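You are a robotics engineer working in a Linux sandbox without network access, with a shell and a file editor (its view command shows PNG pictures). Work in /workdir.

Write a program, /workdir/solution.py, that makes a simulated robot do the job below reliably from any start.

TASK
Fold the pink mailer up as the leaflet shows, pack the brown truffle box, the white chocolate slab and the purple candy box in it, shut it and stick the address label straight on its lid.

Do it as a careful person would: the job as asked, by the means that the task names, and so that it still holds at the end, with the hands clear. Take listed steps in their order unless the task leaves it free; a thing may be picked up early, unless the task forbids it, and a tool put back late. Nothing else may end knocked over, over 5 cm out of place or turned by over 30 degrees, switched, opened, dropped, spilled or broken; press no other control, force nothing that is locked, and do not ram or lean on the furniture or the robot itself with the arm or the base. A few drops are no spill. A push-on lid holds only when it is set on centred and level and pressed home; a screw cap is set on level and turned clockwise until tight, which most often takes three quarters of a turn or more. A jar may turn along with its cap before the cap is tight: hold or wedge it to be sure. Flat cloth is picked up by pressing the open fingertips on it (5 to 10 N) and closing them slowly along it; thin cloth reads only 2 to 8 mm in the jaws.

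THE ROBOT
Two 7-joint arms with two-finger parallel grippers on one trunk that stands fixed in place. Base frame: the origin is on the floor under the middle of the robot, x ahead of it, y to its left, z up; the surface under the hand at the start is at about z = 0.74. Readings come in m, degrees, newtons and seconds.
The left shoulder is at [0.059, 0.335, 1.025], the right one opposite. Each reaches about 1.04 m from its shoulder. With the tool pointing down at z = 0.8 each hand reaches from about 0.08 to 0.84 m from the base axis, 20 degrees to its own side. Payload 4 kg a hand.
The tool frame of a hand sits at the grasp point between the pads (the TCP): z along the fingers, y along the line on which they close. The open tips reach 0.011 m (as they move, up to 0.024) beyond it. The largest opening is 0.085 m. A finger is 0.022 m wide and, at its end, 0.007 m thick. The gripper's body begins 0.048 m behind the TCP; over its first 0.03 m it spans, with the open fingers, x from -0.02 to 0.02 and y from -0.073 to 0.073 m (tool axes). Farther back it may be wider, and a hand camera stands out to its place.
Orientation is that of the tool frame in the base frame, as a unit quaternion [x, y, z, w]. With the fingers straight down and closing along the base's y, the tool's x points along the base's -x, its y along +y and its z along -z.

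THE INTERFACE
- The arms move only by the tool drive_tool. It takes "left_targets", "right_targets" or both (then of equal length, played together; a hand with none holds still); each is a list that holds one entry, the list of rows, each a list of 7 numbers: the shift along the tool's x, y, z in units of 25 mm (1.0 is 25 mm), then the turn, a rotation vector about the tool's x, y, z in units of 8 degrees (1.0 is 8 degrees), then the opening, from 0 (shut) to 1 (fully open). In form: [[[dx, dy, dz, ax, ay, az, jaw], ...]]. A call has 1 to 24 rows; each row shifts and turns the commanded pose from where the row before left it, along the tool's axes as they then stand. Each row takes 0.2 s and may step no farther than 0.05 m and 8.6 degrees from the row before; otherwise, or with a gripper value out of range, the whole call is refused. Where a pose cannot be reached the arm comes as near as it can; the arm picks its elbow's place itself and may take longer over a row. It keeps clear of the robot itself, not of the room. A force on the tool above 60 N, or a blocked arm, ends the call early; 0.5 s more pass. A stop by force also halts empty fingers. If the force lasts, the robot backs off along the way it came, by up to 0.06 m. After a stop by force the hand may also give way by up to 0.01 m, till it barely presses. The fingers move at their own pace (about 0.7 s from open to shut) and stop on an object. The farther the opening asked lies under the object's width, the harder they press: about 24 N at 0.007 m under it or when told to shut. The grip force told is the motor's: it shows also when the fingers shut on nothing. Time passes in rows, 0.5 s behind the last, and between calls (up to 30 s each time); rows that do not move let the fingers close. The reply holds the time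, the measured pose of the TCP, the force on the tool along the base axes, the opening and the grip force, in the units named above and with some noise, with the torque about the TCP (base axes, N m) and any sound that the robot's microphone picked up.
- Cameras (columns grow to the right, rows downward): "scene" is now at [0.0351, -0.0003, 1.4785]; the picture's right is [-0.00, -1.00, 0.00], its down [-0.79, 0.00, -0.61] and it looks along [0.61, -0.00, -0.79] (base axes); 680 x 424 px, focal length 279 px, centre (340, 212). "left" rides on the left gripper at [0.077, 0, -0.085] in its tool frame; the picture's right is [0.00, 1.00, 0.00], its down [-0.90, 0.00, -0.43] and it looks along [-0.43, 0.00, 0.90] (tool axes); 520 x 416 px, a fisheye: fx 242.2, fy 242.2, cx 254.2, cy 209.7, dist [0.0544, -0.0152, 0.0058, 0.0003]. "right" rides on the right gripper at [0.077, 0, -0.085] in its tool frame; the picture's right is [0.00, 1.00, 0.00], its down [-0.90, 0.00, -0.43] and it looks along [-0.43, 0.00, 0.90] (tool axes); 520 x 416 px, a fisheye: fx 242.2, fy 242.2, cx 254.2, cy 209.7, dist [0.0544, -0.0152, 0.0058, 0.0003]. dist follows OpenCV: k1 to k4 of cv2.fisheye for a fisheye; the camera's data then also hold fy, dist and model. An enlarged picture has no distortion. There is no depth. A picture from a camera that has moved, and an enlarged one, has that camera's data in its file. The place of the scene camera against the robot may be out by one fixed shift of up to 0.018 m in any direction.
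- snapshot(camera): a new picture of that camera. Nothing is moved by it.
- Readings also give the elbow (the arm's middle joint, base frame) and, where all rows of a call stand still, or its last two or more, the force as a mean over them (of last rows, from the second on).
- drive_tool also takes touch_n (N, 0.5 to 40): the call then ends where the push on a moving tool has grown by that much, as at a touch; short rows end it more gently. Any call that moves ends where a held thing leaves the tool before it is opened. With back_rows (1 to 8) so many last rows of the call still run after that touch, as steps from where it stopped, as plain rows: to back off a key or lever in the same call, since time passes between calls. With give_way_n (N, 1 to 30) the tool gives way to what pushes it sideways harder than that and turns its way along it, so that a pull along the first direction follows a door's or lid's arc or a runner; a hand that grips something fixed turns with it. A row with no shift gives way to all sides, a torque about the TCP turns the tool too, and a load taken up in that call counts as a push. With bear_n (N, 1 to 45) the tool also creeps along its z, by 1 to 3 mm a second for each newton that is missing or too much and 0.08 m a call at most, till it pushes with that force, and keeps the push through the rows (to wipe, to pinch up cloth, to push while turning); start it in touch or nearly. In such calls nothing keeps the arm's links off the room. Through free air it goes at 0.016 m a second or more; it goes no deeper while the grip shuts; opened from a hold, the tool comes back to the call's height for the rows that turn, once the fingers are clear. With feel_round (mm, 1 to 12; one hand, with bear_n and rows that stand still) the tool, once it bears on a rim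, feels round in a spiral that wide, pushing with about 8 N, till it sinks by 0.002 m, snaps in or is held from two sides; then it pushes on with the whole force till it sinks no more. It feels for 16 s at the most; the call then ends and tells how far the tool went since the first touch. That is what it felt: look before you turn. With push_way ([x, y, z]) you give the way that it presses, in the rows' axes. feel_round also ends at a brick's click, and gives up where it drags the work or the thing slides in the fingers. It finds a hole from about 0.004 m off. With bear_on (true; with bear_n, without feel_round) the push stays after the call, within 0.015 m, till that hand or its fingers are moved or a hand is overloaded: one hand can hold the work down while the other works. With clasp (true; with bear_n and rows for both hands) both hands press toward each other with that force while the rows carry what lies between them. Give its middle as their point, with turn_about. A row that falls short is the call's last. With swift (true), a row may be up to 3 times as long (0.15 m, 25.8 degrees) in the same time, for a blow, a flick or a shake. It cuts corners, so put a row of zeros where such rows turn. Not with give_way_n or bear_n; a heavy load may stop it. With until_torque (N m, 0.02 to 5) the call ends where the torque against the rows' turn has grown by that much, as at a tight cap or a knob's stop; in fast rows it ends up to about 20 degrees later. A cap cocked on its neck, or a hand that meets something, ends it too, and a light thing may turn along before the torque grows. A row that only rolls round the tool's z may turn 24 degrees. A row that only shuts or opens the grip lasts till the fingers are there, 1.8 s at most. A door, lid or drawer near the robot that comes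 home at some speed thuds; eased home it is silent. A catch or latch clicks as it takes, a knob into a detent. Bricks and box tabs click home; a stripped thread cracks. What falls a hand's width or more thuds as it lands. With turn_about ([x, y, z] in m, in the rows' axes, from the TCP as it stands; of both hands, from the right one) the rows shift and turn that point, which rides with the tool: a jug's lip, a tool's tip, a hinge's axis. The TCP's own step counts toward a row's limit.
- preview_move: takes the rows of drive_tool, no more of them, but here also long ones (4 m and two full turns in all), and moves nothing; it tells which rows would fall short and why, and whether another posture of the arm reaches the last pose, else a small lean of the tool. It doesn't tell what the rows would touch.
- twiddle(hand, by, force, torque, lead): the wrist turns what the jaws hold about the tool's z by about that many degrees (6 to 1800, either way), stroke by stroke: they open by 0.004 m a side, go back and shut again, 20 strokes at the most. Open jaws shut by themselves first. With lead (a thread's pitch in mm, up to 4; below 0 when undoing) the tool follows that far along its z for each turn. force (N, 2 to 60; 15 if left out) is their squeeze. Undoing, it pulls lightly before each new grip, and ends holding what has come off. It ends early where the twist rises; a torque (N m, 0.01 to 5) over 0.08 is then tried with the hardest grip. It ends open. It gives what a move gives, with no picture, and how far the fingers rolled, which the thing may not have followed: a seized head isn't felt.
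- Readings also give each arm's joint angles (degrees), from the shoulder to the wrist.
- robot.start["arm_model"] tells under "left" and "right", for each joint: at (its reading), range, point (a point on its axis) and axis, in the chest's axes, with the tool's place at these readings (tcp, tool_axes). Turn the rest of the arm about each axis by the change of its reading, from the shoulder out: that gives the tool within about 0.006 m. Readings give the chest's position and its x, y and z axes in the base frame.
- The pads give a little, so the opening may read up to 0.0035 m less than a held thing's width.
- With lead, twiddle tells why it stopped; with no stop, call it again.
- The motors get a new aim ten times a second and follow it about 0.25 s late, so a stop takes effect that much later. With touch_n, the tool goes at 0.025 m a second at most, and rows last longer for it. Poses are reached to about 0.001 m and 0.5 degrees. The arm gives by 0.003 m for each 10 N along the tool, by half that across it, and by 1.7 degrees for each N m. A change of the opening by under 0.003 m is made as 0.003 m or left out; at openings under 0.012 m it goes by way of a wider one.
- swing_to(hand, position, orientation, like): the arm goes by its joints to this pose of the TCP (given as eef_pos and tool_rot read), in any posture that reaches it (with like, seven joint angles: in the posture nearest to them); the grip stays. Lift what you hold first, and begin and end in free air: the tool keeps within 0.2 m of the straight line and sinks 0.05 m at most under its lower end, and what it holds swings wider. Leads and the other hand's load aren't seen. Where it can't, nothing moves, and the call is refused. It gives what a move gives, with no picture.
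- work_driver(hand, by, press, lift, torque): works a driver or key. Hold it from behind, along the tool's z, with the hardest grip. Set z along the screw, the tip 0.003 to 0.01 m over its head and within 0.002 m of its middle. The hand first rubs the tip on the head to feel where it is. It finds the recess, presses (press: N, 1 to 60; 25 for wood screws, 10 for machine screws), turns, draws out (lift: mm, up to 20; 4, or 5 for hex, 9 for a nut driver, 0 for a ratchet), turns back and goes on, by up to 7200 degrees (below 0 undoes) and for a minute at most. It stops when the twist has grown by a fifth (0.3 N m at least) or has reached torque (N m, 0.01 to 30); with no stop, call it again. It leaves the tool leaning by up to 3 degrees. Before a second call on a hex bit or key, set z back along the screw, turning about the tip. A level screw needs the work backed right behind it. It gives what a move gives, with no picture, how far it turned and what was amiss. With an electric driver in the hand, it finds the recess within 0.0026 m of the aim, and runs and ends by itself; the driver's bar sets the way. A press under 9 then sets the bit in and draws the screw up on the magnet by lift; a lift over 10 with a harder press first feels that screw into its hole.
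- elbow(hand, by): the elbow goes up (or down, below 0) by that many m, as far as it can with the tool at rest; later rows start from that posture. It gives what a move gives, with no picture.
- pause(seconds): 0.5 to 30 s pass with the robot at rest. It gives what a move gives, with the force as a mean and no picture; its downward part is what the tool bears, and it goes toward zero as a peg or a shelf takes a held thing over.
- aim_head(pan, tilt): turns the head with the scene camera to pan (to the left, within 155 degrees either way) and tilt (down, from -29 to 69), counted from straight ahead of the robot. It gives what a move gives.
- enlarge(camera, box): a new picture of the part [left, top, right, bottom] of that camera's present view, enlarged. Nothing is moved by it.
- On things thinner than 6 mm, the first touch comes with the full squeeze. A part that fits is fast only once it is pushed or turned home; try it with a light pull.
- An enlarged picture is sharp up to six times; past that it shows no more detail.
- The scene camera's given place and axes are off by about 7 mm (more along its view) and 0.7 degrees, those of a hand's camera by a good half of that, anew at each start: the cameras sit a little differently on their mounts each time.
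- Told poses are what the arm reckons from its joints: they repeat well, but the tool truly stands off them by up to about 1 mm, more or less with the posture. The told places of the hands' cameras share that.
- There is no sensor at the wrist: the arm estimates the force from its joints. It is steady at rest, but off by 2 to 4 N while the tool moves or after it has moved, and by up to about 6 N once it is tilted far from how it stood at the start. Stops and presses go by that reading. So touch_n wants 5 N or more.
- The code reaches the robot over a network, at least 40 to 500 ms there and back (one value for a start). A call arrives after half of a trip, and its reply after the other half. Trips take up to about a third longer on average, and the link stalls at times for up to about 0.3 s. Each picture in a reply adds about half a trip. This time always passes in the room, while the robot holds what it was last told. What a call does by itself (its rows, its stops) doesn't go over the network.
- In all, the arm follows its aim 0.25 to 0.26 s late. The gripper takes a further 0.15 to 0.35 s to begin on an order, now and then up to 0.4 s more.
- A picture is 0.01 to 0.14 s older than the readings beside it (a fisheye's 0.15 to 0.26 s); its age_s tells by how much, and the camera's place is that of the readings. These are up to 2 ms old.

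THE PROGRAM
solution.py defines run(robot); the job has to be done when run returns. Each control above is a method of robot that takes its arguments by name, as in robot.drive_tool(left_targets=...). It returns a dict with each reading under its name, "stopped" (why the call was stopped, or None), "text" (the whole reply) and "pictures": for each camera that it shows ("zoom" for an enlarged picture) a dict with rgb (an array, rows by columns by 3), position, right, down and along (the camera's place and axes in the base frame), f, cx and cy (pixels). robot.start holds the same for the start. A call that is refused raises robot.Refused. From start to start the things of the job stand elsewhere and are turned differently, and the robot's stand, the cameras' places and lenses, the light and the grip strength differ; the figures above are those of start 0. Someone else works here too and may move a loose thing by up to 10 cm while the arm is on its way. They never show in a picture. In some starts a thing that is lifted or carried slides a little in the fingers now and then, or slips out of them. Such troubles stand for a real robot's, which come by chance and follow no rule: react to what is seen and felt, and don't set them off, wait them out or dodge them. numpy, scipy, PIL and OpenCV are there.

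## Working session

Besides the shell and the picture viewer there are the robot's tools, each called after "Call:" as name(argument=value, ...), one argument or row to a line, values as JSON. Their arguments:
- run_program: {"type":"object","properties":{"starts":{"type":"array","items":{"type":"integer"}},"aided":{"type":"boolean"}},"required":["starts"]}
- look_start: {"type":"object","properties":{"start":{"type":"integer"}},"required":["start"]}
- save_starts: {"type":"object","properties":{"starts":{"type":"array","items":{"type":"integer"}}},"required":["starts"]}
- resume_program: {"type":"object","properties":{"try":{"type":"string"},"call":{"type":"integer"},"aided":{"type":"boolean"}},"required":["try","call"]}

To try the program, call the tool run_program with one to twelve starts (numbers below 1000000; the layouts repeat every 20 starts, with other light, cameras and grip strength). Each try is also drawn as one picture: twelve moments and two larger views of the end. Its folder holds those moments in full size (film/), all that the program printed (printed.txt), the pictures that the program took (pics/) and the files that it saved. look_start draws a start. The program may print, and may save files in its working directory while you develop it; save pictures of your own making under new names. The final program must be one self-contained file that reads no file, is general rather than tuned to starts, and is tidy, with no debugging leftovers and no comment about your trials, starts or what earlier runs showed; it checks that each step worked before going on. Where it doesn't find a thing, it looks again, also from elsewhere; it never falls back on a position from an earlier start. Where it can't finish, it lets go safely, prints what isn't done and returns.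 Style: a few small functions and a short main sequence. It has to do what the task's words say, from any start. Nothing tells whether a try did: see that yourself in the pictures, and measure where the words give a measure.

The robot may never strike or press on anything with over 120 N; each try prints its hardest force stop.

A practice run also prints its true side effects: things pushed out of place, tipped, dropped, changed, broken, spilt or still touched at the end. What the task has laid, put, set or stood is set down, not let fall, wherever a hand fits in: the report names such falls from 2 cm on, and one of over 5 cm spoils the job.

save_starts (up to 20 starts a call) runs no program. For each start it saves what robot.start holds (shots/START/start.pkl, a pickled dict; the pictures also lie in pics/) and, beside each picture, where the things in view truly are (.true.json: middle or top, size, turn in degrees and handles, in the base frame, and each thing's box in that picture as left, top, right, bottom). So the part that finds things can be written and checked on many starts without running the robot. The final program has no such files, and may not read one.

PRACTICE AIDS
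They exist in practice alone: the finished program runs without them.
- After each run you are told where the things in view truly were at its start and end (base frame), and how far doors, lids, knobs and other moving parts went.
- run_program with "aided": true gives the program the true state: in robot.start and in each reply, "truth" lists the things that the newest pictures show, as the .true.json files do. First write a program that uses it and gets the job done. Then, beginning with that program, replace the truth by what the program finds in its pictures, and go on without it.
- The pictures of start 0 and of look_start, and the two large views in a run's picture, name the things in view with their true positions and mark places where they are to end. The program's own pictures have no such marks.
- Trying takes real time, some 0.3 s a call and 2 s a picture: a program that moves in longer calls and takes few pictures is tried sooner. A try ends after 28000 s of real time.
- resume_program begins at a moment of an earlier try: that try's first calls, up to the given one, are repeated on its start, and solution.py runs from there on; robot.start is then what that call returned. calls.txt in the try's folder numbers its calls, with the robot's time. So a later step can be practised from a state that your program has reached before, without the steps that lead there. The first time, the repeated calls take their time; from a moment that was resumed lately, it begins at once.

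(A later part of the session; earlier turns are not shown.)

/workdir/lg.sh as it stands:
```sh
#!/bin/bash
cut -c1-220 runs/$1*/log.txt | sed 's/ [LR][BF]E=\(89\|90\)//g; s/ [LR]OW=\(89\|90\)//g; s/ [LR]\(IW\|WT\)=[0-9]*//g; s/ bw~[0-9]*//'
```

```bash
cd /workdir && for s in 13 18; do echo "=== $s"; ./lg.sh 049_start$s | sed -n '/took/,$p' | grep -v "mailer 0\." | cut -c1-170; done
```

```text
=== 13
took     t286 | d1,0,1 y-0 BW=89 FW=89
  in hand 0.89 [-1.2 -0.6  0. ]
set      t297 l 6,-17,5 F-0,0,0 w40.0 | d1,0,1 y-0 BW=89 FW=89
  see 22l truffle 0.838 0.9s err -0.5,-0.8,-3.0 was 71.3,-356.4,-85.0
items [('truffle', 3, -56, 12, 0, 0), ('chocolate', 14, 381, 8, -78, 0), ('candy', 106, 336, 9, 63, 0)]
  see 23l chocolate 0.970 0.8s err -0.1,0.7,0.0 was -0.8,1.3,0.0
  see 24l chocolate 0.961 0.7s err -0.7,0.1,0.0 was -0.1,0.7,0.0
took     t316 | d1,0,1 y-0
NOTE t320 heard: thud | stopped in row 9 (left hand): the held thing left the tool
  see 25l chocolate 0.281 0.8s MISSED was 66.8,24.2,45.0
  see 26l chocolate 0.954 0.8s err -0.7,-0.2,0.0 was 66.8,24.2,45.0
items [('truffle', 3, -56, 12, 0, 0), ('chocolate', -2, 311, 8, 57, 0), ('candy', 106, 336, 9, 63, 0)]
  see 27l chocolate 0.973 0.9s err -0.8,0.2,0.0 was -0.7,-0.2,0.0
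  see 28l chocolate 0.969 0.6s err -1.5,-0.9,0.0 was -0.8,0.2,0.0
took     t337 | d0,0,1 y-0 BW=89 FW=89
  in hand 0.89 [-1.2 -0.6  0. ]
set      t347 l 5,19,5 F1,1,0 w39.7 | d0,0,1 y-0 BW=89 FW=89
  see 30l chocolate 0.958 0.8s err -0.1,-1.0,0.0 was -31.0,250.5,62.0
items [('truffle', 3, -56, 12, 0, 0), ('chocolate', 7, 57, 11, -5, 0), ('candy', 106, 336, 9, 63, 0)]
  see 31l candy 0.953 0.9s err -0.0,0.4,1.0 was -1.3,2.0,1.0
  see 32l candy 0.929 0.7s err -0.9,0.7,1.0 was -0.0,0.4,1.0
took     t367 | d1,1,1 y-0
  in hand 0.80 [-2.4  0.  -0. ]
NOTE t377 stopped in row 1 (left hand): the force on the tool changed by as much as was asked; the commanded pose now lies on the row's line, as far along as the tool got
set      t377 l 8,18,22 F1,1,1 w41.9 | d1,1,1 y-0 BW=89 FW=89
  see 34l candy 0.425 0.9s MISSED was 75.7,307.5,68.0
  see 35l candy 0.163 0.9s MISSED was 75.7,307.5,68.0
  see 36l candy 0.134 0.8s MISSED was 75.7,307.5,68.0
  see 37l candy 0.167 0.8s MISSED was 75.7,307.5,68.0
  see 38l candy 0.152 0.8s MISSED was 75.7,307.5,68.0
=== 18
took     t276 | d0,1,1 y-1 BW=89
NOTE t278 stopped in row 5 (left hand): the held thing left the tool
  see 21l truffle 0.399 0.8s MISSED was -24.7,2.2,-2.0
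  see 22l truffle 0.911 0.8s err -0.1,-0.6,0.0 was -24.7,2.2,-2.0
items [('truffle', 118, 294, 9, -88, 0), ('chocolate', 79, 369, 8, 37, 0), ('candy', 181, 240, 9, -79, 0)]
  see 23l truffle 0.921 0.6s err -0.3,0.8,0.0 was -0.1,-0.6,0.0
  see 24l truffle 0.912 0.6s err -0.0,0.6,0.0 was -0.3,0.8,0.0
took     t296 | d-0,0,1 y-1 BW=89
  in hand 0.87 [ 0.6 -1.2 -0. ]
set      t307 l 15,-17,5 F0,-2,2 w40.5 | d-0,0,1 y-1 BW=89 FW=89
  see 26l truffle 0.817 0.7s err -0.6,0.6,-2.0 was -113.4,-349.9,-88.0
items [('truffle', 4, -56, 12, 0, 0), ('chocolate', 79, 369, 8, 37, 0), ('candy', 181, 240, 9, -79, 0)]
  see 27l chocolate 0.973 0.7s err -0.1,0.4,0.0 was -1.0,0.0,-1.0
  see 28l chocolate 0.967 0.6s err -0.7,0.1,0.0 was -0.1,0.4,0.0
took     t326 | d0,1,1 y-1
  in hand 0.89 [ 0.6  0.  -0. ]
set      t335 l 3,18,5 F0,-0,4 w39.4 | d0,1,1 y-1 BW=89 FW=89
  see 30l chocolate 0.953 0.8s err -0.2,-1.0,0.0 was 52.4,318.1,41.0
items [('truffle', 4, -56, 12, 0, 0), ('chocolate', 4, 55, 11, -4, 0), ('candy', 181, 240, 9, -79, 0)]
  see 31l candy 0.925 0.8s err -0.5,0.4,1.0 was -1.9,2.0,1.0
  see 32l candy 0.911 0.7s err -2.1,0.9,1.0 was -0.5,0.4,1.0
took     t354 | d0,1,1 y-1 BW=89
NOTE t358 stopped in row 12 (left hand): the held thing left the tool
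  see 33l candy 0.922 0.9s err -4.7,-1.9,0.0 was 120.1,-63.5,70.0
items [('truffle', 4, -56, 12, 0, 0), ('chocolate', 4, 55, 11, -4, 0), ('candy', 45, 228, 9, 32, 0)]
  see 34l candy 0.948 0.9s err -0.9,-0.5,0.0 was -4.7,-1.9,0.0
  see 35l candy 0.909 0.7s err -1.9,-0.5,0.0 was -0.9,-0.5,0.0
took     t372 l 48,227,4 F-1,-1,3 w42.2 | d0,1,1 y-1 BW=89
  in hand 0.79 [-2.4  0.   0. ]
NOTE t380 stopped in row 1 (left hand): the force on the tool changed by as much as was asked; the commanded pose now lies on the row's line, as far along as the tool got
set      t380 l 7,18,23 F1,-0,3 w42.2 | d0,1,1 y-1 BW=89 FW=89
  see 37l candy 0.431 0.8s MISSED was 23.6,193.1,35.0
  see 38l candy 0.222 0.9s MISSED was 23.6,193.1,35.0
  see 39l candy 0.209 0.9s MISSED was 23.6,193.1,35.0
  see 40l candy 0.208 0.9s MISSED was 23.6,193.1,35.0
  see 41l candy 0.234 0.9s MISSED was 23.6,193.1,35.0
```

```bash
cd /workdir && for s in 12 15; do echo "=== $s"; ./lg.sh 049_start$s | sed -n '/took/,$p' | grep -v "mailer 0\.9" | cut -c1-170; done
```

```text
=== 12
took     t292 | d0,-1,1 y-0 FW=89
  in hand 0.84 [-2.4  0.7 -0. ]
set      t306 l 8,-18,5 F-2,2,2 w40.0 | d0,-1,1 y-0 BW=89 FW=89
  see 22l mailer 0.89 0.2s err -0.9,1.4,0.3 was -0.3,1.1,0.5 lid=0
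  see 22l truffle 0.803 0.7s err 1.6,-2.6,1.0 was 127.7,-365.2,7.0
items [('truffle', 7, -56, 12, 0, 0), ('chocolate', 58, 309, 8, -53, 0), ('candy', 159, 368, 9, -67, 0)]
  see 23l chocolate 0.906 0.7s err 1.9,1.0,0.0 was 1.7,1.2,0.0
  see 24l chocolate 0.958 0.5s err 1.3,1.1,-1.0 was 1.9,1.0,0.0
took     t325 | d1,-1,1 y-0
  in hand 0.86 [-3.   0.6 -0. ]
set      t337 l 9,18,6 F-2,3,4 w39.6 | d1,-1,1 y-0 BW=89 FW=89
  see 26l chocolate 0.956 0.8s err -0.0,-0.5,0.0 was -26.2,-255.7,-49.0
items [('truffle', 7, -56, 12, 0, 0), ('chocolate', 8, 57, 11, -5, 0), ('candy', 159, 368, 9, -67, 0)]
  see 27l candy 0.894 0.9s err 1.4,1.4,0.0 was 1.3,2.2,0.0
  see 28l candy 0.900 0.7s err 1.8,1.3,0.0 was 1.4,1.4,0.0
took     t357 | d1,-1,1 y-0
NOTE t359 stopped in row 5 (left hand): the held thing left the tool
  see 29l mailer 0.89 0.2s err -0.1,1.2,0.5 was -0.6,1.2,0.4 lid=0
  see 29l candy 0.168 0.8s MISSED was 2.7,1.0,0.0
  see 30l candy 0.947 0.8s err 2.0,1.0,0.0 was 2.7,1.0,0.0
items [('truffle', 7, -56, 12, 0, 0), ('chocolate', 8, 57, 11, -5, 0), ('candy', 159, 367, 9, -67, 0)]
  see 31l candy 0.928 0.8s err 1.6,1.9,0.0 was 2.0,1.0,0.0
  see 32l candy 0.914 0.7s err 1.3,1.9,1.0 was 1.6,1.9,0.0
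took     t381 | d0,-1,1 y-0
  in hand 0.71 [-1.8  1.2 -0. ]
NOTE t392 stopped in row 1 (left hand): the force on the tool changed by as much as was asked; the commanded pose now lies on the row's line, as far along as the tool got
set      t392 l 7,19,21 F-1,2,2 w42.0 | d0,-1,1 y-0 BW=89 FW=89
  see 34l candy 0.795 0.9s err -8.4,-3.6,1.0 was -161.3,-314.7,-67.0
items [('truffle', 6, -59, 12, 1, 0), ('chocolate', 9, 62, 11, -3, 0), ('candy', 1, 50, 28, 1, 0)]
NOTE t404 stopped in row 1 (left hand): the force on the tool changed by as much as was asked; the commanded pose now lies on the row's line, as far along as the tool got
on item  t404 l 10,51,42 F-3,3,4 w0.0 | d0,-1,1 y-0 BW=89 FW=89
  see 35l candy 0.829 0.9s err -4.9,2.3,-10.0 was -7.4,-27.0,4.0
items [('truffle', 6, -59, 12, 1, 0), ('chocolate', 10, 62, 11, -3, 0), ('candy', 1, 27, 21, -2, 28)]
NOTE t412 stopped in row 1 (left hand): the force on the tool changed by as much as was asked; the commanded pose now lies on the row's line, as far along as the tool got
on item  t412 l 6,22,35 F-1,1,2 w0.0 | d0,-1,1 y-0 BW=89 FW=89
  see 36l candy 0.830 0.9s err -4.3,1.4,-9.0 was -3.9,2.4,-10.0
items [('truffle', 6, -59, 12, 1, 0), ('chocolate', 10, 63, 11, -2, 0), ('candy', 2, 27, 21, -2, 28)]
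NOTE t420 stopped in row 1 (left hand): the force on the tool changed by as much as was asked; the commanded pose now lies on the row's line, as far along as the tool got
on item  t420 l 6,25,37 F-3,2,1 w0.0 | d0,-2,1 y-0 BW=89 FW=89
  see 37l candy 0.840 0.9s err -4.9,2.1,-9.0 was -4.3,1.4,-9.0
items [('truffle', 6, -59, 12, 1, 0), ('chocolate', 10, 63, 11, -2, 0), ('candy', 2, 27, 21, -2, 28)]
  see 37l truffle 0.687 0.9s err 0.2,-2.2,1.0 was 0.5,-5.6,0.0
  see 37l chocolate 0.724 0.8s err 0.0,-3.9,1.0 was 1.8,5.6,-3.0
  see 37l candy 0.840 0.8s err -4.9,2.1,-9.0 was -4.9,2.1,-9.0
NOTE t432 stopped in row 1 (left hand): the force on the tool changed by as much as was asked; the commanded pose now lies on the row's line, as far along as the tool got
on item  t432 l 11,52,23 F-2,2,3 w0.0 | d0,-1,1 y-0 BW=89 FW=89
items [('truffle', 6, -59, 12, 1, 0), ('chocolate', 10, 48, 11, -4, 0), ('candy', -1, -9, 12, 1, 0)]
  see 38l truffle 0.675 0.9s err -0.1,-3.2,2.0 was 0.2,-2.2,1.0
  see 38l chocolate 0.939 0.8s err -1.0,-0.7,0.0 was 1.2,-18.8,3.0
  see 38l candy 0.944 0.9s err -1.0,-0.6,1.0 was -8.4,-33.6,-12.0
NOTE t442 stopped in row 1 (left hand): the force on the tool changed by as much as was asked; the commanded pose now lies on the row's line, as far along as the tool got
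on item  t442 l 12,46,23 F-1,3,2 w0.0 | d-0,-1,1 y-1 BW=89 FW=89
items [('truffle', 6, -59, 12, 1, 0), ('chocolate', 3, 37, 11, -2, 0), ('candy', -1, -9, 12, 1, 0)]
  see 39l truffle 0.673 0.8s err 0.5,-2.4,1.0 was -0.1,-3.2,2.0
  see 39l chocolate 0.941 0.9s err -0.1,0.3,0.0 was -7.6,-11.9,-2.0
  see 39l candy 0.947 0.8s err -0.4,0.1,0.0 was -1.0,-0.6,1.0
flap     t454 l 103,125,131 F0,3,-1 w50.4 r 54,-0,194 F-2,-3,9 w3.3 | d0,-1,1 y-0 TF=11
clamped  t458 l 56,60,133 F-3,-3,8 w6.8 r 54,0,194 F-1,-2,9 w3.3 | d0,0,2 y1 BW=90 LLW=172 TF=11
frest    t468 l 57,61,133 F-1,-2,8 w6.8 r 44,42,213 F-3,-0,-0 w0.0 | d3,-1,2 y2 BW=90 LLW=172 TF=53
r112     t474 l 57,62,132 F-1,-0,8 w6.8 r 21,-75,134 F-5,-4,1 w0.0 | d3,0,2 y2 LLW=172 RLW=107 TF=53
lowered  t477 l 6,64,111 F1,0,3 w6.8 r -19,-81,82 F-4,-3,1 w0.0 | d4,3,2 y3 LLW=172 L=45 RLW=96
at flap  t482 l 6,64,110 F1,0,3 w6.8 r -53,42,169 F-2,-1,0 w0.0 | d4,4,1 y3 BW=91 FW=90 LLW=172 L=45 TF=53
f120     t484 l 9,64,110 F2,0,2 w6.8 r -45,43,102 F-8,0,1 w0.0 | d7,4,1 y3 BW=91 FW=90 LLW=172 L=46 TF=110
in       t486 l -4,64,89 F4,0,2 w6.8 r -56,43,80 F-2,-1,2 w0.0 | d8,5,2 y4 BW=91 FW=89 LLW=172 L=67 TF=104
on top   t488 l -5,65,87 F3,2,-1 w6.8 r -26,-5,105 F-2,-2,5 w0.0 | d8,6,1 y4 FW=89 LLW=172 L=68 RLW=88 TF=104
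out      t492 l 1,180,160 F-0,1,-1 w12.3 r -26,-5,103 F-1,-1,2 w0.0 | d7,7,1 y4 FW=89 LLW=103 L=69 RLW=88 TF=103
pressed  t496 l 0,180,160 F-1,1,-1 w12.3 r -33,-5,62 F-2,-2,5 w0.0 | d7,7,1 y4 BW=91 FW=89 LLW=103 L=91 RLW=89 TF=88
shut     t502 l 13,-4,181 F-2,3,0 w12.3 | d-4,0,1 y-0 BW=91 FW=89 LLW=103 L=91 RLW=89 TF=88
  see 41r label 0.845 0.8s err -0.6,-0.0,0.0 was -0.6,-1.1,0.0
  label pinched t511 [0.6 0.  1.6] yaw 0.0 tilt 0 True R [-20.1 -23.7   2.2] [-4. -3.  4.] w0.4 L [-2.  2. -0.]
  label off t514 [-29.4  -1.   53.6] yaw 1.0 tilt 15 True R [-50.8 -23.9  61.1] [-4. -2.  1.] w0.4 L [-2.  2. -0.]
  see 42l mailer 0.89 0.2s err 4.1,-0.3,0.4 was 4.3,-0.1,0.4 lid=92
  label over t518 [ 1.5 -0.3 38.3] yaw 0.63 tilt 16 True R [-20.1 -23.6  46.3] [-3. -2.  3.] w0.4 L [-2.  2.  0.]
  label seen t518 [-0.3 -0.3 38.3] yaw 1.63 tilt 16 True R [-21.5 -23.9  46.3] [-3. -2.  3.] w0.4 L [-2.  2.  0.]
  label laid t522 [0.6 0.8 6.3] yaw 0.63 tilt 10 True R [-20.5 -23.7   9.4] [-4. -3.  2.] w0.4 L [-2.  2. -0.]
  label pressed t524 [0.6 0.8 5.3] yaw 0.63 tilt 14 True R [-20.3 -23.5   9.8] [-3. -2.  2.] w0.4 L [-0.  3. 10.]
  label left t527 [ 0.4 -1.2 -1.7] yaw 0.63 tilt 4 True R [-20.3 -63.9  13.2] [-3. -1.  1.] w7.9 L [-1.  2. 10.]
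  label wiped t538 [ 1.  -7.3 -2.7] yaw 0.63 tilt 2 True R [   1.9 -415.3  155.8] [-1. -1.  0.] w7.9 L [ 0.  1. -1.]
  label seen t539 [ 1.1 -0.2 -2.7] yaw 0.08 tilt 2 True R [  -2.  -408.2  155.9] [-1. -0.  0.] w7.9 L [-2.  2. -1.]
end      t539 l 27,9,181 F-2,2,-1 w0.0 | d-1,-0,1 y0 BW=91 FW=89 LLW=103 L=92 RLW=89 TF=88
=== 15
took     t289 | d-0,-1,1 y-0 BW=89
  see 21l mailer 0.89 0.2s err -0.5,3.4,0.0 was 0.1,1.3,0.1 lid=0
  in hand 0.81 [-1.8  1.8 -0. ]
set      t298 l 8,-16,5 F-1,1,4 w40.1 | d-0,-1,1 y-0 BW=89 FW=90
  see 22l truffle 0.846 0.7s err -1.6,2.2,0.0 was 88.3,343.9,6.0
items [('truffle', 8, -53, 12, 1, 0), ('chocolate', 186, 345, 8, -84, 0), ('candy', -103, 324, 9, -38, 0)]
  see 23l chocolate 0.966 0.7s err 1.0,0.8,0.0 was 1.6,2.5,0.0
  see 24l chocolate 0.952 0.5s err -0.1,1.5,0.0 was 1.0,0.8,0.0
took     t318 | d-0,-2,1 y-0
  see 25l mailer 0.87 0.1s err -0.6,3.1,-0.0 was 0.2,1.6,0.0 lid=-0
  in hand 0.83 [-3.6  1.8 -0. ]
set      t328 l 10,19,5 F-1,1,3 w39.5 | d-0,-2,1 y-0 BW=89 FW=90
  see 26l chocolate 0.929 0.8s err 0.4,-0.4,1.0 was -176.5,-283.8,-84.0
items [('truffle', 8, -53, 12, 1, 0), ('chocolate', 8, 61, 11, 0, 0), ('candy', -103, 324, 9, -38, 0)]
  see 27l candy 0.955 0.8s err 1.8,-0.4,-1.0 was 2.2,-1.1,0.0
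  see 28l candy 0.933 0.6s err 1.5,-0.2,0.0 was 1.8,-0.4,-1.0
took     t348 | d0,-1,1 y-0 FW=90
  in hand 0.67 [-2.4  1.8  0. ]
NOTE t360 stopped in row 1 (left hand): the force on the tool changed by as much as was asked; the commanded pose now lies on the row's line, as far along as the tool got
set      t360 l 9,18,20 F-1,0,1 w42.0 | d0,-1,1 y-0 BW=89 FW=90
  see 30l candy 0.919 0.8s err 0.3,-0.7,0.0 was 111.1,-282.0,-38.0
items [('truffle', 7, -62, 12, 2, 0), ('chocolate', 8, 65, 11, 0, 0), ('candy', 6, 24, 12, 0, 0)]
NOTE t373 stopped in row 1 (left hand): the force on the tool changed by as much as was asked; the commanded pose now lies on the row's line, as far along as the tool got
on item  t373 l 7,24,26 F-2,0,2 w0.0 | d1,-1,1 y0 BW=89 FW=90
  see 31l mailer 0.87 0.2s err -0.0,0.7,-0.3 was -0.5,1.0,-0.3 lid=-0
  see 31l candy 0.946 0.8s err 0.6,-1.5,0.0 was -1.2,-25.7,1.0
items [('truffle', 7, -62, 12, 2, 0), ('chocolate', 8, 65, 11, 0, 0), ('candy', 4, -1, 12, -1, 0)]
  see 31l truffle 0.613 0.8s err -1.8,2.5,-2.0 was -1.9,-7.7,-1.0
  see 31l chocolate 0.947 0.8s err 0.7,-0.4,0.0 was 1.4,22.6,1.0
  see 31l candy 0.946 0.8s err 0.6,-1.5,0.0 was 0.6,-1.5,0.0
NOTE t383 stopped in row 1 (left hand): the force on the tool changed by as much as was asked; the commanded pose now lies on the row's line, as far along as the tool got
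on item  t383 l 7,51,23 F-1,1,1 w0.0 | d0,-1,1 y0 BW=89 FW=90
  see 32l mailer 0.88 0.2s err -0.2,1.3,-0.4 was -0.0,0.7,-0.3 lid=-0
items [('truffle', 7, -62, 12, 2, 0), ('chocolate', 8, 64, 11, 0, 0), ('candy', 4, -12, 12, 3, 0)]
  see 32l truffle 0.615 0.8s err -1.9,2.8,-3.0 was -1.8,2.5,-2.0
  see 32l chocolate 0.942 0.8s err 0.7,-1.0,0.0 was 0.7,-1.4,0.0
  see 32l candy 0.946 0.8s err 0.5,-1.4,0.0 was -0.1,-12.5,-4.0
NOTE t393 stopped in row 1 (left hand): the force on the tool changed by as much as was asked; the commanded pose now lies on the row's line, as far along as the tool got
on item  t393 l 7,51,23 F-1,-0,2 w0.0 | d0,-1,1 y0 BW=89 FW=90
items [('truffle', 7, -62, 12, 2, 0), ('chocolate', 8, 62, 11, 0, 0), ('candy', 4, -12, 12, 3, 0)]
  see 33l truffle 0.607 0.9s err -1.6,4.3,-2.0 was -1.9,2.8,-3.0
  see 33l chocolate 0.944 0.8s err 0.5,-1.5,0.0 was 0.7,-3.0,0.0
  see 33l candy 0.950 0.8s err 0.2,-2.1,0.0 was 0.5,-1.4,0.0
NOTE t403 stopped in row 1 (left hand): the force on the tool changed by as much as was asked; the commanded pose now lies on the row's line, as far along as the tool got
on item  t403 l 6,51,23 F-1,0,1 w0.0 | d-0,-2,1 y0 BW=89 FW=90
items [('truffle', 7, -62, 12, 2, 0), ('chocolate', 8, 46, 11, -1, 0), ('candy', 4, -12, 12, 3, 0)]
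  see 34l truffle 0.613 0.8s err -1.9,3.1,-3.0 was -1.6,4.3,-2.0
  see 34l chocolate 0.942 0.8s err 0.2,-0.7,1.0 was 0.8,-17.5,1.0
  see 34l candy 0.945 0.8s err 0.5,-1.2,0.0 was 0.2,-2.1,0.0
NOTE t414 stopped in row 1 (left hand): the force on the tool changed by as much as was asked; the commanded pose now lies on the row's line, as far along as the tool got
on item  t414 l 8,45,23 F-1,0,2 w0.0 | d0,-1,1 y0 BW=89 FW=90
items [('truffle', 7, -62, 12, 2, 0), ('chocolate', 5, 35, 11, -2, 0), ('candy', 4, -12, 12, 3, 0)]
  see 35l truffle 0.605 0.8s err -1.7,2.4,-2.0 was -1.9,3.1,-3.0
  see 35l chocolate 0.943 0.8s err 0.9,-0.8,0.0 was -2.4,-11.8,2.0
  see 35l candy 0.945 0.8s err 0.8,-0.8,0.0 was 0.5,-1.2,0.0
NOTE t424 stopped in row 1 (left hand): the force on the tool changed by as much as was asked; the commanded pose now lies on the row's line, as far along as the tool got
on item  t424 l 6,-51,26 F-1,-0,1 w0.0 | d0,-1,1 y0 BW=89 FW=90
items [('truffle', 7, -60, 12, 2, 0), ('chocolate', 5, 35, 11, -2, 0), ('candy', 4, -12, 12, 3, 0)]
  see 36l truffle 0.652 0.8s err -2.4,3.6,-3.0 was -1.8,0.4,-2.0
  see 36l chocolate 0.946 0.8s err 1.2,-1.5,0.0 was 0.9,-0.8,0.0
  see 36l candy 0.947 0.8s err 0.5,-1.4,0.0 was 0.8,-0.8,0.0
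flap     t436 l 102,125,131 F-3,-1,-1 w50.3 r 56,0,194 F-1,-0,10 w3.2 | d0,-1,1 y0 BW=90 TF=12
clamped  t440 l 57,63,133 F-1,-1,7 w6.1 r 55,1,194 F-2,-1,9 w3.2 | d0,-1,2 y0 BW=90 LLW=172 TF=12
frest    t449 l 57,63,133 F-3,0,7 w6.1 r 44,42,211 F0,1,1 w0.0 | d1,-1,1 y0 BW=90 FW=90 LLW=172 TF=55
r112     t454 l 56,63,133 F-3,-0,8 w6.1 r 22,-75,133 F0,-1,-0 w0.0 | d0,-1,2 y-1 LLW=172 RLW=116 TF=55
lowered  t457 l 6,65,111 F-3,0,3 w6.1 r -19,-81,82 F1,2,1 w0.0 | d2,1,2 y1 LLW=172 RLW=101
at flap  t463 l 6,65,111 F-3,0,2 w6.1 r -52,43,169 F-1,1,-1 w0.0 | d2,1,1 y1 BW=91 FW=90 LLW=172 L=45 TF=55
f120     t465 l 8,65,110 F-0,-3,2 w6.1 r -44,43,101 F-6,0,-0 w0.0 | d4,-0,1 y2 BW=91 FW=90 LLW=172 L=46 TF=116
in       t466 l -5,65,89 F2,-1,4 w6.1 r -57,42,76 F-4,-1,1 w0.0 | d6,1,2 y3 BW=91 FW=90 LLW=172 L=66 TF=106
on top   t468 l -6,65,88 F-2,-0,-1 w6.1 r -24,-4,103 F-2,0,5 w0.0 | d6,2,1 y3 FW=90 LLW=172 L=68 RLW=88 TF=104
out      t472 l -0,181,160 F-1,-0,-0 w11.6 r -24,-4,102 F-1,1,3 w0.0 | d5,2,1 y2 BW=91 FW=89 LLW=103 L=69 RLW=88 TF=104
pressed  t476 l -1,181,160 F-1,-0,-0 w11.6 r -31,-4,62 F-0,-2,7 w0.0 | d5,3,1 y2 FW=89 LLW=103 L=91 RLW=89 TF=88
shut     t482 l 15,1,182 F-0,-0,-1 w11.6 | d-4,-1,1 y-1 BW=91 FW=89 LLW=103 L=91 RLW=89 TF=88
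  see 38r label 0.864 0.8s err 0.9,-0.2,0.0 was -0.2,-0.8,0.0
  label pinched t490 [-0.9  0.2  2.5] yaw 0.0 tilt 0 True R [-19.1 -21.4   2.1] [-2.  2.  3.] w0.4 L [-0.  1. -1.]
  label off t494 [-30.9  -0.8  53.5] yaw 1.0 tilt 15 True R [-49.6 -22.1  60.5] [-1.  2.  2.] w0.4 L [-0.  1. -1.]
  label over t497 [-0.2 -1.5 38.2] yaw 1.48 tilt 15 True R [-19.3 -21.9  45.6] [0. 3. 2.] w0.4 L [-0.  1.  0.]
  label seen t497 [-0.2 -0.9 38.2] yaw 2.48 tilt 15 True R [-18.9 -21.7  45.6] [0. 3. 2.] w0.4 L [-0.  1.  0.]
  label laid t501 [-0.2 -0.5  6.2] yaw 1.48 tilt 12 True R [-19.2 -22.4   9.5] [2. 2. 1.] w0.4 L [0. 0. 0.]
  label pressed t503 [-0.2 -0.5  6.2] yaw 1.48 tilt 15 True R [-18.9 -22.3   9.4] [2. 3. 0.] w0.4 L [-1.  1.  6.]
  label left t507 [-0.3 -2.5 -1.8] yaw 1.48 tilt 3 True R [-18.7 -62.   13.3] [-2.  4. -0.] w8.0 L [-1.  1.  6.]
  label wiped t517 [ 0.7 -2.5 -2.8] yaw 2.48 tilt 2 True R [  20.3 -394.6  156.5] [-1.  1. -0.] w8.0 L [-1.  0. -0.]
  label seen t519 [ 1.  -1.  -2.8] yaw 1.45 tilt 2 True R [  13.3 -393.6  156.6] [-2.  2. -0.] w8.0 L [-1.  1. -1.]
end      t519 l 26,4,181 F-1,1,-1 w0.0 | d-1,-2,1 y-1 BW=91 FW=89 LLW=103 L=92 RLW=89 TF=88
```

```bash
cd /workdir && ls runs/049_start18 | head -80 | tr '\n' ' '; ls runs | tail -15; cat runs/049_start18/printed.txt | head; grep -n -i "fell\|drop\|fall" runs/049_start*/*.txt | grep -v log.txt | head
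```

```text
aims.txt calls.txt film film.png joints.txt log.txt pics printed.txt solution.py view_01l.pkl view_02r.pkl view_03l.pkl view_04l.pkl view_05r.pkl view_06r.pkl view_07r.pkl view_08l.pkl view_09l.pkl view_10l.pkl view_11r.pkl view_12l.pkl view_13l.pkl view_14l.pkl view_15r.pkl view_16r.pkl view_17r.pkl view_18l.pkl view_19l.pkl view_20l.pkl view_21l.pkl view_22l.pkl view_23l.pkl view_24l.pkl view_25l.pkl view_26l.pkl view_27l.pkl view_28l.pkl view_29l.pkl view_30l.pkl view_31l.pkl view_32l.pkl view_33l.pkl view_34l.pkl view_35l.pkl view_36l.pkl view_37l.pkl view_38l.pkl view_39l.pkl view_40l.pkl view_41l.pkl 048_start19
048_start2
048_start3
048_start5
048_start9
049_start10
049_start12
049_start13
049_start15
049_start16
049_start18
049_start4
049_start6
049_start7
049_start8
Stopped: the purple candy box is not to be seen. Not done: pack it, shut it, stick the label on.
```

```bash
cd /workdir && cat src/c_see.py src/g_shut.py src/h_label.py src/i_main.py
```

```text
def tones(rgb):
    """Brightness, redness and blueness, on scales on which the light only adds an offset."""
    r, g, b = cv2.split(np.log(rgb.astype(np.float32) + 4))
    return cv2.merge([0.6 * g, r - g, b - g])


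class View:
    """A hand camera's fisheye picture, sorted by colour. A mount (m, degrees) mends the camera's told place."""

    def __init__(self, pic, mount):
        self.pic = pic
        self.remount(mount)
        rgb = cv2.GaussianBlur(pic["rgb"].astype(np.float32), (0, 0), 0.7)
        self.tones = tones(rgb)
        (r, g, b), (_, red, blue) = cv2.split(rgb), cv2.split(self.tones)
        self.magenta = r + b - 2 * g
        self.purple = (blue > 0.15) & (blue > 0.75 * red) & (red > 0.05) & (b > 45)
        self.pink = (red + blue > 0.15) & (blue > -0.35) & (r > 45) & ~self.purple
        self.glare = (r > 246) & (blue > -0.09) & ~self.purple
        self.wood = (blue < -0.15) & (red > 0) & (g > 66) & ~self.pink
        self.dark = (g < 0.6 * np.percentile(g[:240, 100:420], 80)) & (blue > -0.3) & ~self.pink & ~self.purple

    def remount(self, mount):
        axes = np.stack([self.pic[key] for key in ("right", "down", "along")], 1)
        self.eye, self.axes = self.pic["position"] + axes @ mount[:3], axes @ turn(mount[3:], 1)

    def bent(self, angle):
        return angle * np.polyval([*self.pic["dist"][::-1], 1], angle ** 2)

    def pixels(self, points):
        x, y, z = np.moveaxis((points - self.eye) @ self.axes, -1, 0)
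        radius = np.hypot(x, y) + 1e-12
        scale = self.bent(np.minimum(np.arctan2(radius, z), 1.6)) / radius
        return np.stack([self.pic["cx"] + self.pic["f"] * scale * x, self.pic["cy"] + self.pic["fy"] * scale * y], -1)

    def ground(self, pixel, z):
        """Where the ray of a pixel meets a height."""
        way = (np.asarray(pixel) - (self.pic["cx"], self.pic["cy"])) / (self.pic["f"], self.pic["fy"])
        angles, radius = np.linspace(0, 1.6, 400), np.linalg.norm(way) + 1e-12
        angle = np.interp(radius, self.bent(angles), angles)
        ray = self.axes @ (*way * np.sin(angle) / radius, np.cos(angle))
        return self.eye + ray * (z - self.eye[2]) / min(ray[2], -0.05)

    def drawn(self, outlines):
        """The mask that these outlines fill."""
        mask = np.zeros(self.pink.shape, np.uint8)
        for points in outlines:
            cv2.fillPoly(mask, [np.round(self.pixels(points) * 8).astype(np.int32)], 1, shift=3)
        return mask


def sample(image, pixels):
    return cv2.remap(image.astype(np.float32), np.asarray(pixels, np.float32), None, cv2.INTER_LINEAR)


def card_edges(view, outlines, span):
    """Finds the model's silhouette in a view: the points' numbers, their normals, and where the edges are seen."""
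    mask = view.drawn(outlines)
    rings = [view.pixels(points) for points in outlines]
    pixels, along = np.vstack(rings), np.vstack([np.roll(ring, -1, 0) - np.roll(ring, 1, 0) for ring in rings])
    normals = along[:, ::-1] * (1, -1) / (np.linalg.norm(along, axis=1, keepdims=True) + 1e-9)

    def across(image, offsets):
        return sample(image, pixels[:, None] + normals[:, None] * np.asarray(offsets)[:, None])
    covered = across(mask, (-5, -2.5, 2.5, 5)) > 0.5
    behind, ahead = covered[:, :2].any(1), covered[:, 2:].any(1)
    normals[ahead] *= -1
    offsets = np.arange(-span, span + 0.1, 0.5)
    step = sum(across(view.magenta, offsets - by) - across(view.magenta, offsets + by) for by in (0.75, 1.5)) / 2
    free = ~(view.pink | view.dark | view.purple)
    fits = (across(view.pink | view.glare, offsets - 2.5) > 0.5) & (across(free, offsets + 6) > 0.5) & (across(view.pink, offsets + 3) < 0.5)
    score = step * fits * (1 - 0.3 * abs(offsets) / span)
    best = np.argmax(score, 1)
    peak = np.maximum(step - 0.7 * score.max(1, keepdims=True), 1e-9) * (abs(offsets - offsets[best, None]) <= 1.5)
    open_to_view = (behind != ahead) & (across(~view.dark, (-4, 6)).min(1) > 0.5)
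    found = np.flatnonzero((behind != ahead) & (score.max(1) > 16))
    return found, normals[found], (pixels + normals * (peak @ offsets / peak.sum(1))[:, None])[found], open_to_view.sum()


def fit_mailer(views, box, folds, mount=None):
    """Fits the mailer's place, its loose creases (angle, spread) and, if given, the camera's mount to some views.

    Gives the place, the angles and the share of the silhouette in view that agrees with them."""
    loose = [name for name, (_, spread) in folds.items() if spread]
    spreads = vec(0.005, 0.005, 2, *[folds[name][1] for name in loose], *([0.004] * 3 + [0.4] * 3) * (mount is not None))

    def model(x):
        x = x * spreads
        angles = {name: angle for name, (angle, _) in folds.items()}
        angles.update({name: angles[name] + by for name, by in zip(loose, x[3:])})
        if mount is not None:
            mount[:] = x[-6:]
            for view in views:
                view.remount(mount)
        return Frame(box.origin + (x[0], x[1], 0), box.yaw + x[2]), angles

    def misses(x):
        place, angles = model(x)
        return np.hstack([((view.pixels(np.vstack(faces(place, angles, view.eye))[found]) - seen) * normals).sum(1)
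                          for view, (found, normals, seen, _) in zip(views, edges)])

    def cost(x, scale):
        miss = misses(x) / scale
        return np.r_[miss / (1 + miss ** 2) ** 0.4, x * np.r_[[0.3] * 3, [1] * (len(x) - 3)]]
    x = np.zeros(len(spreads))
    for span in (16, 10, 5, 3, 3):
        place, angles = model(x)
        edges = [card_edges(view, faces(place, angles, view.eye), span) for view in views]
        if min(len(found) for found, *_ in edges) < 20:
            return place, angles, 0.0
        x = least_squares(cost, x, args=(max(1.0, span / 4),), max_nfev=8).x
    return *model(x), float((abs(misses(x)) < 2).sum() / max(40, sum(edge[3] for edge in edges)))


def search_mailer(view, board, folds):
    """Places at which the mailer would cover the pink of a view, the likeliest first."""
    on_board = view.drawn([board.origin + mirrored((-0.22, 0.38), (0.22, 0.38))]) > 0
    seen = cv2.morphologyEx((view.pink | view.glare & on_board).astype(np.uint8), cv2.MORPH_OPEN, np.ones((3, 3)))
    count, labels = cv2.connectedComponents(cv2.dilate(seen, np.ones((5, 5))))
    seen = (labels == np.argmax(np.bincount(labels[on_board & (seen > 0)], minlength=count))) & (seen > 0)
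    angles, shown, out = {name: angle for name, (angle, _) in folds.items()}, ~view.dark, []

    def middle(mask):
        m = cv2.moments(mask.astype(np.uint8))
        return view.ground(vec(m["m10"], m["m01"]) / max(m["m00"], 1), board.origin[2])
    for yaw in range(0, 360, 10) if seen.any() else ():
        box = Frame(middle(seen), yaw)
        for _ in range(4):
            mask = (view.drawn(faces(box, angles, view.eye)) > 0) & shown
            box = Frame(box.origin + 0.9 * (middle(seen) - middle(mask)), yaw)
        out.append(((mask & seen).sum() / (mask | seen).sum(), box))
    return [box for _, box in sorted(out, key=lambda pair: -pair[0])]


def draw_print(design, step):
    """The tones of a print (half size, ground colour, patches), at so many mm a pixel."""
    half, ground, *patches = design
    x, y = np.meshgrid(*[np.arange(-int(side / step), int(side / step) + 1) * step for side in half])
    rgb = np.zeros((*x.shape, 3)) + ground
    for (x0, y0, x1, y1), colour in patches:
        inside = np.minimum(np.minimum(x - x0, x1 - x), np.minimum(y - y0, y1 - y))
        rgb += np.clip(0.5 + inside / (step + 1.5), 0, 1)[..., None] * (colour - rgb)
    return tones(rgb)


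def match_print(view, design, plane, turns=range(-10, 11), span=55, step=0.6):
    """How well a print matches a view at best, and where: on a frame's plane, within a span (mm) and some turns of it."""
    template, n = draw_print(design, step), int(span / step)
    dy, dx = template.shape[0] // 2, template.shape[1] // 2
    grid = np.stack(np.meshgrid(*[np.arange(-n, n + 1) * step / 1000] * 2, 0), -1)[:, :, 0]
    plan, out = sample(view.tones, view.pixels(plane.origin + grid @ plane.R.T)), []
    for by in turns:
        image = cv2.warpAffine(plan, cv2.getRotationMatrix2D((n, n), by, 1), plan.shape[:2])
        tint = cv2.blur(image, (2 * dx + 1, 2 * dy + 1))[dy:-dy, dx:-dx] - template.mean((0, 1))
        score = cv2.matchTemplate(image, template, cv2.TM_CCOEFF_NORMED) - np.maximum(np.hypot(tint[..., 1], tint[..., 2]) - 0.2, 0)
        _, best, _, (column, row) = cv2.minMaxLoc(score)
        out.append((best, Frame(plane.point(*rz(by) @ grid[row + dy, column + dx]), plane.yaw + by)))
    return max(out, key=lambda pair: pair[0])


def find_board(views, z):
    """The board's middle: wood lies just inside its outline, and bare table just outside."""
    grid = np.stack(np.meshgrid(np.arange(0.1, 1.0, 0.005), np.arange(-0.7, 0.7, 0.005), z, indexing="ij"), -1)[:, :, 0]
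    wood = sum(sample(1.0 * view.wood - ~(view.wood | view.pink | view.dark), view.pixels(grid)) for view in views)
    rows, columns = (round(side / 0.01) * 2 + 1 for side in BOARD[:2])
    band = np.pad(np.pad(np.zeros((rows - 6, columns - 6)), 3, constant_values=1), 3, constant_values=-1)
    score = cv2.filter2D(wood, -1, band, borderType=cv2.BORDER_CONSTANT)
    return Frame(grid[np.unravel_index(score.argmax(), score.shape)], 0)


class Lid(Frame):
    """The lid, tilted forward from upright: z runs up it from its hinge, x out of its outer face."""

    def __init__(self, box, tilt):
        super().__init__(box.point(HALF_X + 0.001, 0, BACK + CARD / 2), box.yaw)
        self.R = self.R @ turn((0, 1, 0), -tilt)

    def flap_grip(self, width, back=0.0):
        R = turn((0, 1, 0), -10) @ attitude(-90, 22, -90)
        return self.pose(vec(-0.0035, 0, LID + 0.02) - back * R[:, 2], R, width)

    def wing(self, hand, angle, width=0.0, gap=0.0):
        """The front finger's tip against the outside of a wing that stands at this angle."""
        side = SIDE[hand]
        out, forward = polar(np.interp(angle, [100, 180], [0.04, 0.026]), angle) + polar(CARD / 2 + gap, angle - 90)
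        spot = (0.011, side * (width / 2 + np.interp(angle, [80, 100], [0.0065, 0])), finger_reach(width))
        return self.pose((-forward, side * (WING_Y + out), 0.077), attitude(90 * side, 60, 90 * side), width, spot)

    def clamp(self, width=0.0, back=0.0):
        """The left hand round the lid and its folded wing."""
        R = attitude(90, 60, 90)
        return self.pose(vec(-max(width - CARD, 0.002) / 2, WING_Y - 0.018, 0.068) - back * R[:, 2], R, width)

    def flap(self, angle, lean, radius=0.04, gap=0.0):
        """The right hand's shut tip against the outside of the flap; its wrist leans forward from the lid's plane."""
        up, forward = polar(radius, angle) + polar(CARD / 2 + gap, angle - 90)
        edge = np.interp(angle - lean, [75, 105], [0.011, -0.011])
        return self.pose((-forward, 0.042, LID + up), turn((0, 1, 0), -lean) @ attitude(0, 6, -90), 0, (edge, 0, TIP))

    def top(self, gap):
        """The right hand's shut tip on the lid, near its free edge."""
        return self.point(CARD / 2, -0.005, 0.09) + (0, 0, gap + 0.002), attitude(self.yaw, 8, self.yaw - 90), 0


def take_lid(arms, box):
    """Folds the left wing flat onto the lid and holds both, while the right hand steadies the flap."""
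    lid = Lid(box, 0)
    way = [box.pose((-0.02, 0.2, 0.19), attitude(50, 35, 90), 0.05), box.pose((0.06, 0.215, 0.17), attitude(85, 55, 90)),
           box.pose((0.095, 0.175, 0.155), attitude(90, 60, 90))]
    arms.expect("", FW=90, BW=90, L=0, TF=10, **{c + k: 90 for c in "LR" for k in ("OW", "WT", "IW", "FE", "BE")})  #dev
    arms.fly({"left": way, "right": [lid.flap_grip(0.04, 0.12), lid.flap_grip(0.04, 0.06)]})
    arms.expect("TF")  #dev
    arms.move({"left": [lid.wing("left", 0, 0.05, 0.012)], "right": [lid.flap_grip(0.04), *stay(lid.flap_grip(0), 1.0), raised(lid.flap_grip(0), -0.006)]})
    arms.log("flap")  #dev
    if not arms.holds("right", CARD):
        raise Failed("no hold on the flap")
    arms.expect("TF LLW L")  #dev
    for attempt in range(2):
        arms.go("left", *[lid.wing("left", t, 0.05) for t in range(0, 106, 15)],
                *[lid.wing("left", t, width) for t, width in ((120, 0.042), (132, 0.034), (144, 0.026), (156, 0.018))],
                *stay(lid.clamp(), 1.0), raised(lid.clamp(), -0.006))
        arms.log("clamped")  #dev
        if arms.holds("left", 2 * CARD):
            return arms.go("right", lid.flap_grip(0), *jaws(0.03, 0.6), lid.flap_grip(0.03, 0.055))
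        arms.go("left", *jaws(0.05), arms.backed("left", 0.08), way[-1], lid.wing("left", 0, 0.05, 0.012))
    raise Failed("no hold on the lid and its wing")


def crease_flap(arms, box):
    lid = Lid(box, 0)
    arms.expect("LLW L", LLW=180)  #dev
    arms.fly({"right": [lid.flap_grip(0, 0.06), raised(lid.flap(-10, 0, 0.045, 0.004), 0.025)]})
    arms.expect("LLW L TF")  #dev
    arms.go("right", *[lid.flap(t, np.interp(t, [60, 110], [0, 10]), 0.045)
                       for t in (-10, 10, 25, 40, 55, 70, 85, 100, 110, 110, 110, 110, 85, 60, 35)])
    arms.log("frest")  #dev
    arms.expect("LLW L", TF=55)  #dev


def tuck_wing(arms, box):
    """Turns the right wing in and lowers the lid till the side wall keeps it there."""
    lid = Lid(box, 0)
    arms.fly({"right": [box.pose((0.05, -0.06, 0.26), attitude(-60, 30, -90), 0), box.pose((0.085, -0.175, 0.165), attitude(-90, 60, -90), 0)]})
    arms.expect("LLW L RLW")  #dev
    arms.go("right", lid.wing("right", 0, 0, 0.012), *[lid.wing("right", t) for t in (*range(0, 106, 15), 112)])
    arms.log("r112")  #dev
    arms.expect("LLW L RLW TF")  #dev
    arms.move({"left": [Lid(box, t).clamp() for t in range(0, 49, 6)], "right": [Lid(box, t).wing("right", 101) for t in range(0, 49, 6)]})
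    arms.log("lowered")  #dev
    arms.expect("LLW L RLW", L=48, RLW=90, TF=55)  #dev
    arms.go("right", Lid(box, 48).wing("right", 90, 0, 0.015), Lid(box, 48).wing("right", 80, 0, 0.025))


def tuck_flap(arms, box):
    """Bends the flap in and lowers the lid till the flap's edge is behind the front wall."""
    lid = Lid(box, 48)
    arms.fly({"right": [box.pose((-0.03, -0.11, 0.17), attitude(-50, 30, -90), 0), raised(lid.flap(40, -32), 0.025)]})
    arms.log("at flap")  #dev
    arms.expect("LLW L RLW TF")  #dev
    arms.go("right", *[lid.flap(t, -28, np.interp(t, [70, 120], [0.04, 0.032])) for t in (40, 55, 70, 85, 100, 110, 120)])
    arms.log("f120")  #dev
    steps = ((54, 120, 0.031), (60, 120, 0.029), (65, 117, 0.026), (69, 112, 0.022))
    arms.move({"left": [Lid(box, t).clamp() for t, _, _ in steps], "right": [Lid(box, t).flap(angle, 18 - t, radius) for t, angle, radius in steps]})
    arms.log("in")  #dev


def press_lid(arms, box):
    """Takes the lid over from the left hand and presses it home; tells whether it went all the way."""
    lid = Lid(box, 68)
    arms.go("right", lid.flap(100, -52, 0.016, 0.004), raised(lid.flap(100, -56, 0.016, 0.004), 0.035), lid.top(0.02), lid.top(0.003), lid.top(0))
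    arms.log("on top")  #dev
    arms.go("left", *stay(lid.clamp(0.012), 0.6), *[lid.clamp(0.012, back) for back in (0.008, 0.016, 0.024, 0.032, 0.05)],
            box.pose((-0.02, 0.14, 0.12), attitude(60, 50, 100)), box.pose((0, 0.18, 0.16), attitude(50, 25, 100)))
    arms.log("out")  #dev
    arms.go("right", *[Lid(box, t).top(0) for t in (72, 76, 80, 84, 88, 90)], *stay(Lid(box, 90).top(-0.008), 2.0))
    arms.log("pressed")  #dev
    home = box.local(arms.tip("right"))[2] < HEIGHT + 0.001
    arms.go("right", *[Lid(box, 90).top(gap) for gap in (0.002, 0.03, 0.08)])
    arms.fly({"right": [parked("right")]})
    return home


def look_at_lid(scene):
    return scene.approach("left", MAILER, lambda box: {"left": viewing("left", box.point(0, 0, HEIGHT), box.yaw + 10, 0.23)})


def shut(arms, scene):
    box = scene.box
    take_lid(arms, box)
    crease_flap(arms, box)
    tuck_wing(arms, box)
    tuck_flap(arms, box)
    if not press_lid(arms, box):
        raise Failed("the lid does not go home")
    scene.folds.update({"lid": (91, 2), "flap": (90, 0), "left wing": (92, 0), "right wing": (92, 0)})
    arms.expect("", L=90, TF=90, LLW=90, RLW=90)  #dev
    look_at_lid(scene)
    arms.log("shut")  #dev


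LABEL_SPOT = (0.002, -0.018, HEIGHT)
HOVER, DROOP, SAG = 0.045, 0.008, 15  # the pinch over the lid; the held label's middle under the pinch, and its slope


def label_grip(label, pitch, width, back=0.0, up=0.0):
    """The right hand on the label's near right corner, reaching in from the right."""
    R = attitude(-190, 90 - pitch, -100)
    return label.pose(vec(-0.02, -0.024, up) - back * R[:, 2], R, width)


def take_label(arms, scene):
    """Pinches the end of the label that juts out of the feeder, and draws it up and off."""
    label = scene.approach("right", LABEL, lambda label: {"right": viewing("right", label.origin, -180, 0.2)})
    arms.fly({"right": [raised(label_grip(label, 50, 0.02, 0.05), 0.1), label_grip(label, 10, 0.02, 0.05)]})
    arms.ignore(LABEL)  #dev
    arms.go("right", label_grip(label, 10, 0.02, 0.02), label_grip(label, 10, 0.02), *stay(label_grip(label, 10, 0), 1.0))
    arms.label("pinched", label)  #dev
    arms.go("right", *[label_grip(Frame(label.point(-out, 0, up), label.yaw), 10, 0)
                       for out, up in ((0.003, 0.005), (0.01, 0.012), (0.02, 0.025), (0.03, 0.06))], step=0.006)
    arms.label("off", label)  #dev


def label_over_lid(view, box, up=0.0, sag=0.0):
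    """Where a view shows the label, at a height over the lid and sagging by an angle, if it does."""
    plane = Frame(box.point(*LABEL_SPOT) + (0, 0, up), box.yaw)
    plane.R = plane.R @ turn((1, 0, 0), -sag)
    score, label = match_print(view, PRINTS[LABEL], plane, range(-40, 41), 70)
    view.score = score  #dev
    if score > 0.55:
        return Frame((*label.origin[:2], box.origin[2] + HEIGHT), label.yaw)


def fetch_label(arms, scene):
    """Brings the label over the lid; gives the place to aim it at, allowing for how it sits in the fingers."""
    for attempt in range(3):
        take_label(arms, scene)
        scene.spot(scene.view("left"), MAILER)
        goal = Frame(scene.box.point(*LABEL_SPOT), scene.box.yaw)
        arms.expect("L")  #dev
        arms.go("right", label_grip(goal, 10, 0, 0, HOVER + 0.03), *stay(label_grip(goal, 10, 0, 0, HOVER), 0.6), step=0.03)
        arms.label("over", goal)  #dev
        label = label_over_lid(scene.view("left"), scene.box, HOVER - DROOP, SAG)
        arms.label("seen", label) if label else arms.out("label MISSED")  #dev
        if label and not label.near(goal, 0.007, 5):
            return Frame(goal.point(*label.local(goal.origin)[:2], 0), 2 * goal.yaw - label.yaw)
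        if label or arms.width("right") > 0.0002:
            return goal
        arms.fly({"right": [raised(label_grip(goal, 50, None, 0.08), 0.1), parked("right")]})
    raise Failed("the label cannot be got from the feeder")


def stick_label(arms, scene):
    """Lays the label on the lid, holds its free end down while the fingers let go, and rubs it on."""
    aim = fetch_label(arms, scene)
    goal = Frame(scene.box.point(*LABEL_SPOT), scene.box.yaw)

    def finger(x, y, z):
        return goal.pose((x, y, z), attitude(0, 22, 90), 0)
    arms.go("right", label_grip(aim, 28, 0, 0, 0.052), *[label_grip(aim, 28, 0, 0, up) for up in (0.03, 0.018, 0.009)], step=0.006)
    arms.label("laid", goal)  #dev
    arms.go("left", *stay(finger(0, 0.024, 0.06), 0.4), finger(0, 0.024, 0.012), finger(0, 0.024, -0.004))
    arms.label("pressed", goal)  #dev
    arms.go("right", *stay(label_grip(aim, 28, 0.008, 0, 0.012), 0.8),
            raised(label_grip(Frame(aim.point(0, -0.04, 0), aim.yaw), 28, None), 0.012), step=0.004)
    arms.label("left", goal)  #dev
    arms.fly({"right": [goal.pose((-0.02, -0.15, 0.08), attitude(-180, 40, -90)), parked("right")]})
    arms.go("left", finger(0, -0.03, -0.004), *[finger(x, y, z) for x in (-0.015, 0.015) for y, z in
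                                                ((-0.03, 0.01), (0.028, 0.01), (0.028, -0.004), (-0.03, -0.004))],
            finger(0.015, -0.03, 0.04), step=0.015)
    arms.label("wiped", goal)  #dev
    box = look_at_lid(scene)
    label = label_over_lid(scene.latest, box)
    arms.label("seen", label) if label else arms.out("label MISSED")  #dev
    arms.log("end")  #dev
    if not (label and label.near(Frame(box.point(*LABEL_SPOT), box.yaw), 0.02, 8)):
        raise Failed("the label is not seen straight on the lid")


def stand_clear(arms, scene):
    """Sets down what a hand still carries, lets go, and takes both hands up and aside."""
    for hand in HANDS:
        if arms.read[hand + "_gripper_force"] > 5 and arms.width(hand) > 0.025:
            arms.go(hand, arms.shifted(hand, (0, 0, -0.3)), touch_n=6, carrying=True)
        if scene.aloft(arms.aim[hand])[0][2] > arms.aim[hand][0][2] + 0.06:
            arms.go(hand, *jaws(min(OPEN, arms.width(hand) + 0.014)), arms.backed(hand, 0.06))
        arms.fly({hand: [scene.aloft(arms.aim[hand]), scene.aloft(parked(hand))]})


def run(robot):
    arms = Arms(robot)
    scene = Scene(arms)
    steps = [("fold the mailer", fold_box), ("pack it", pack), ("shut it", shut), ("stick the label on", stick_label)]
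    try:
        scene.survey()
        while steps:
            steps[0][1](arms, scene)
            steps.pop(0)
    except (Failed, robot.Refused) as trouble:
        print(f"Stopped: {trouble}. Not done: {', '.join(what for what, _ in steps)}.")
    stand_clear(arms, scene)
```

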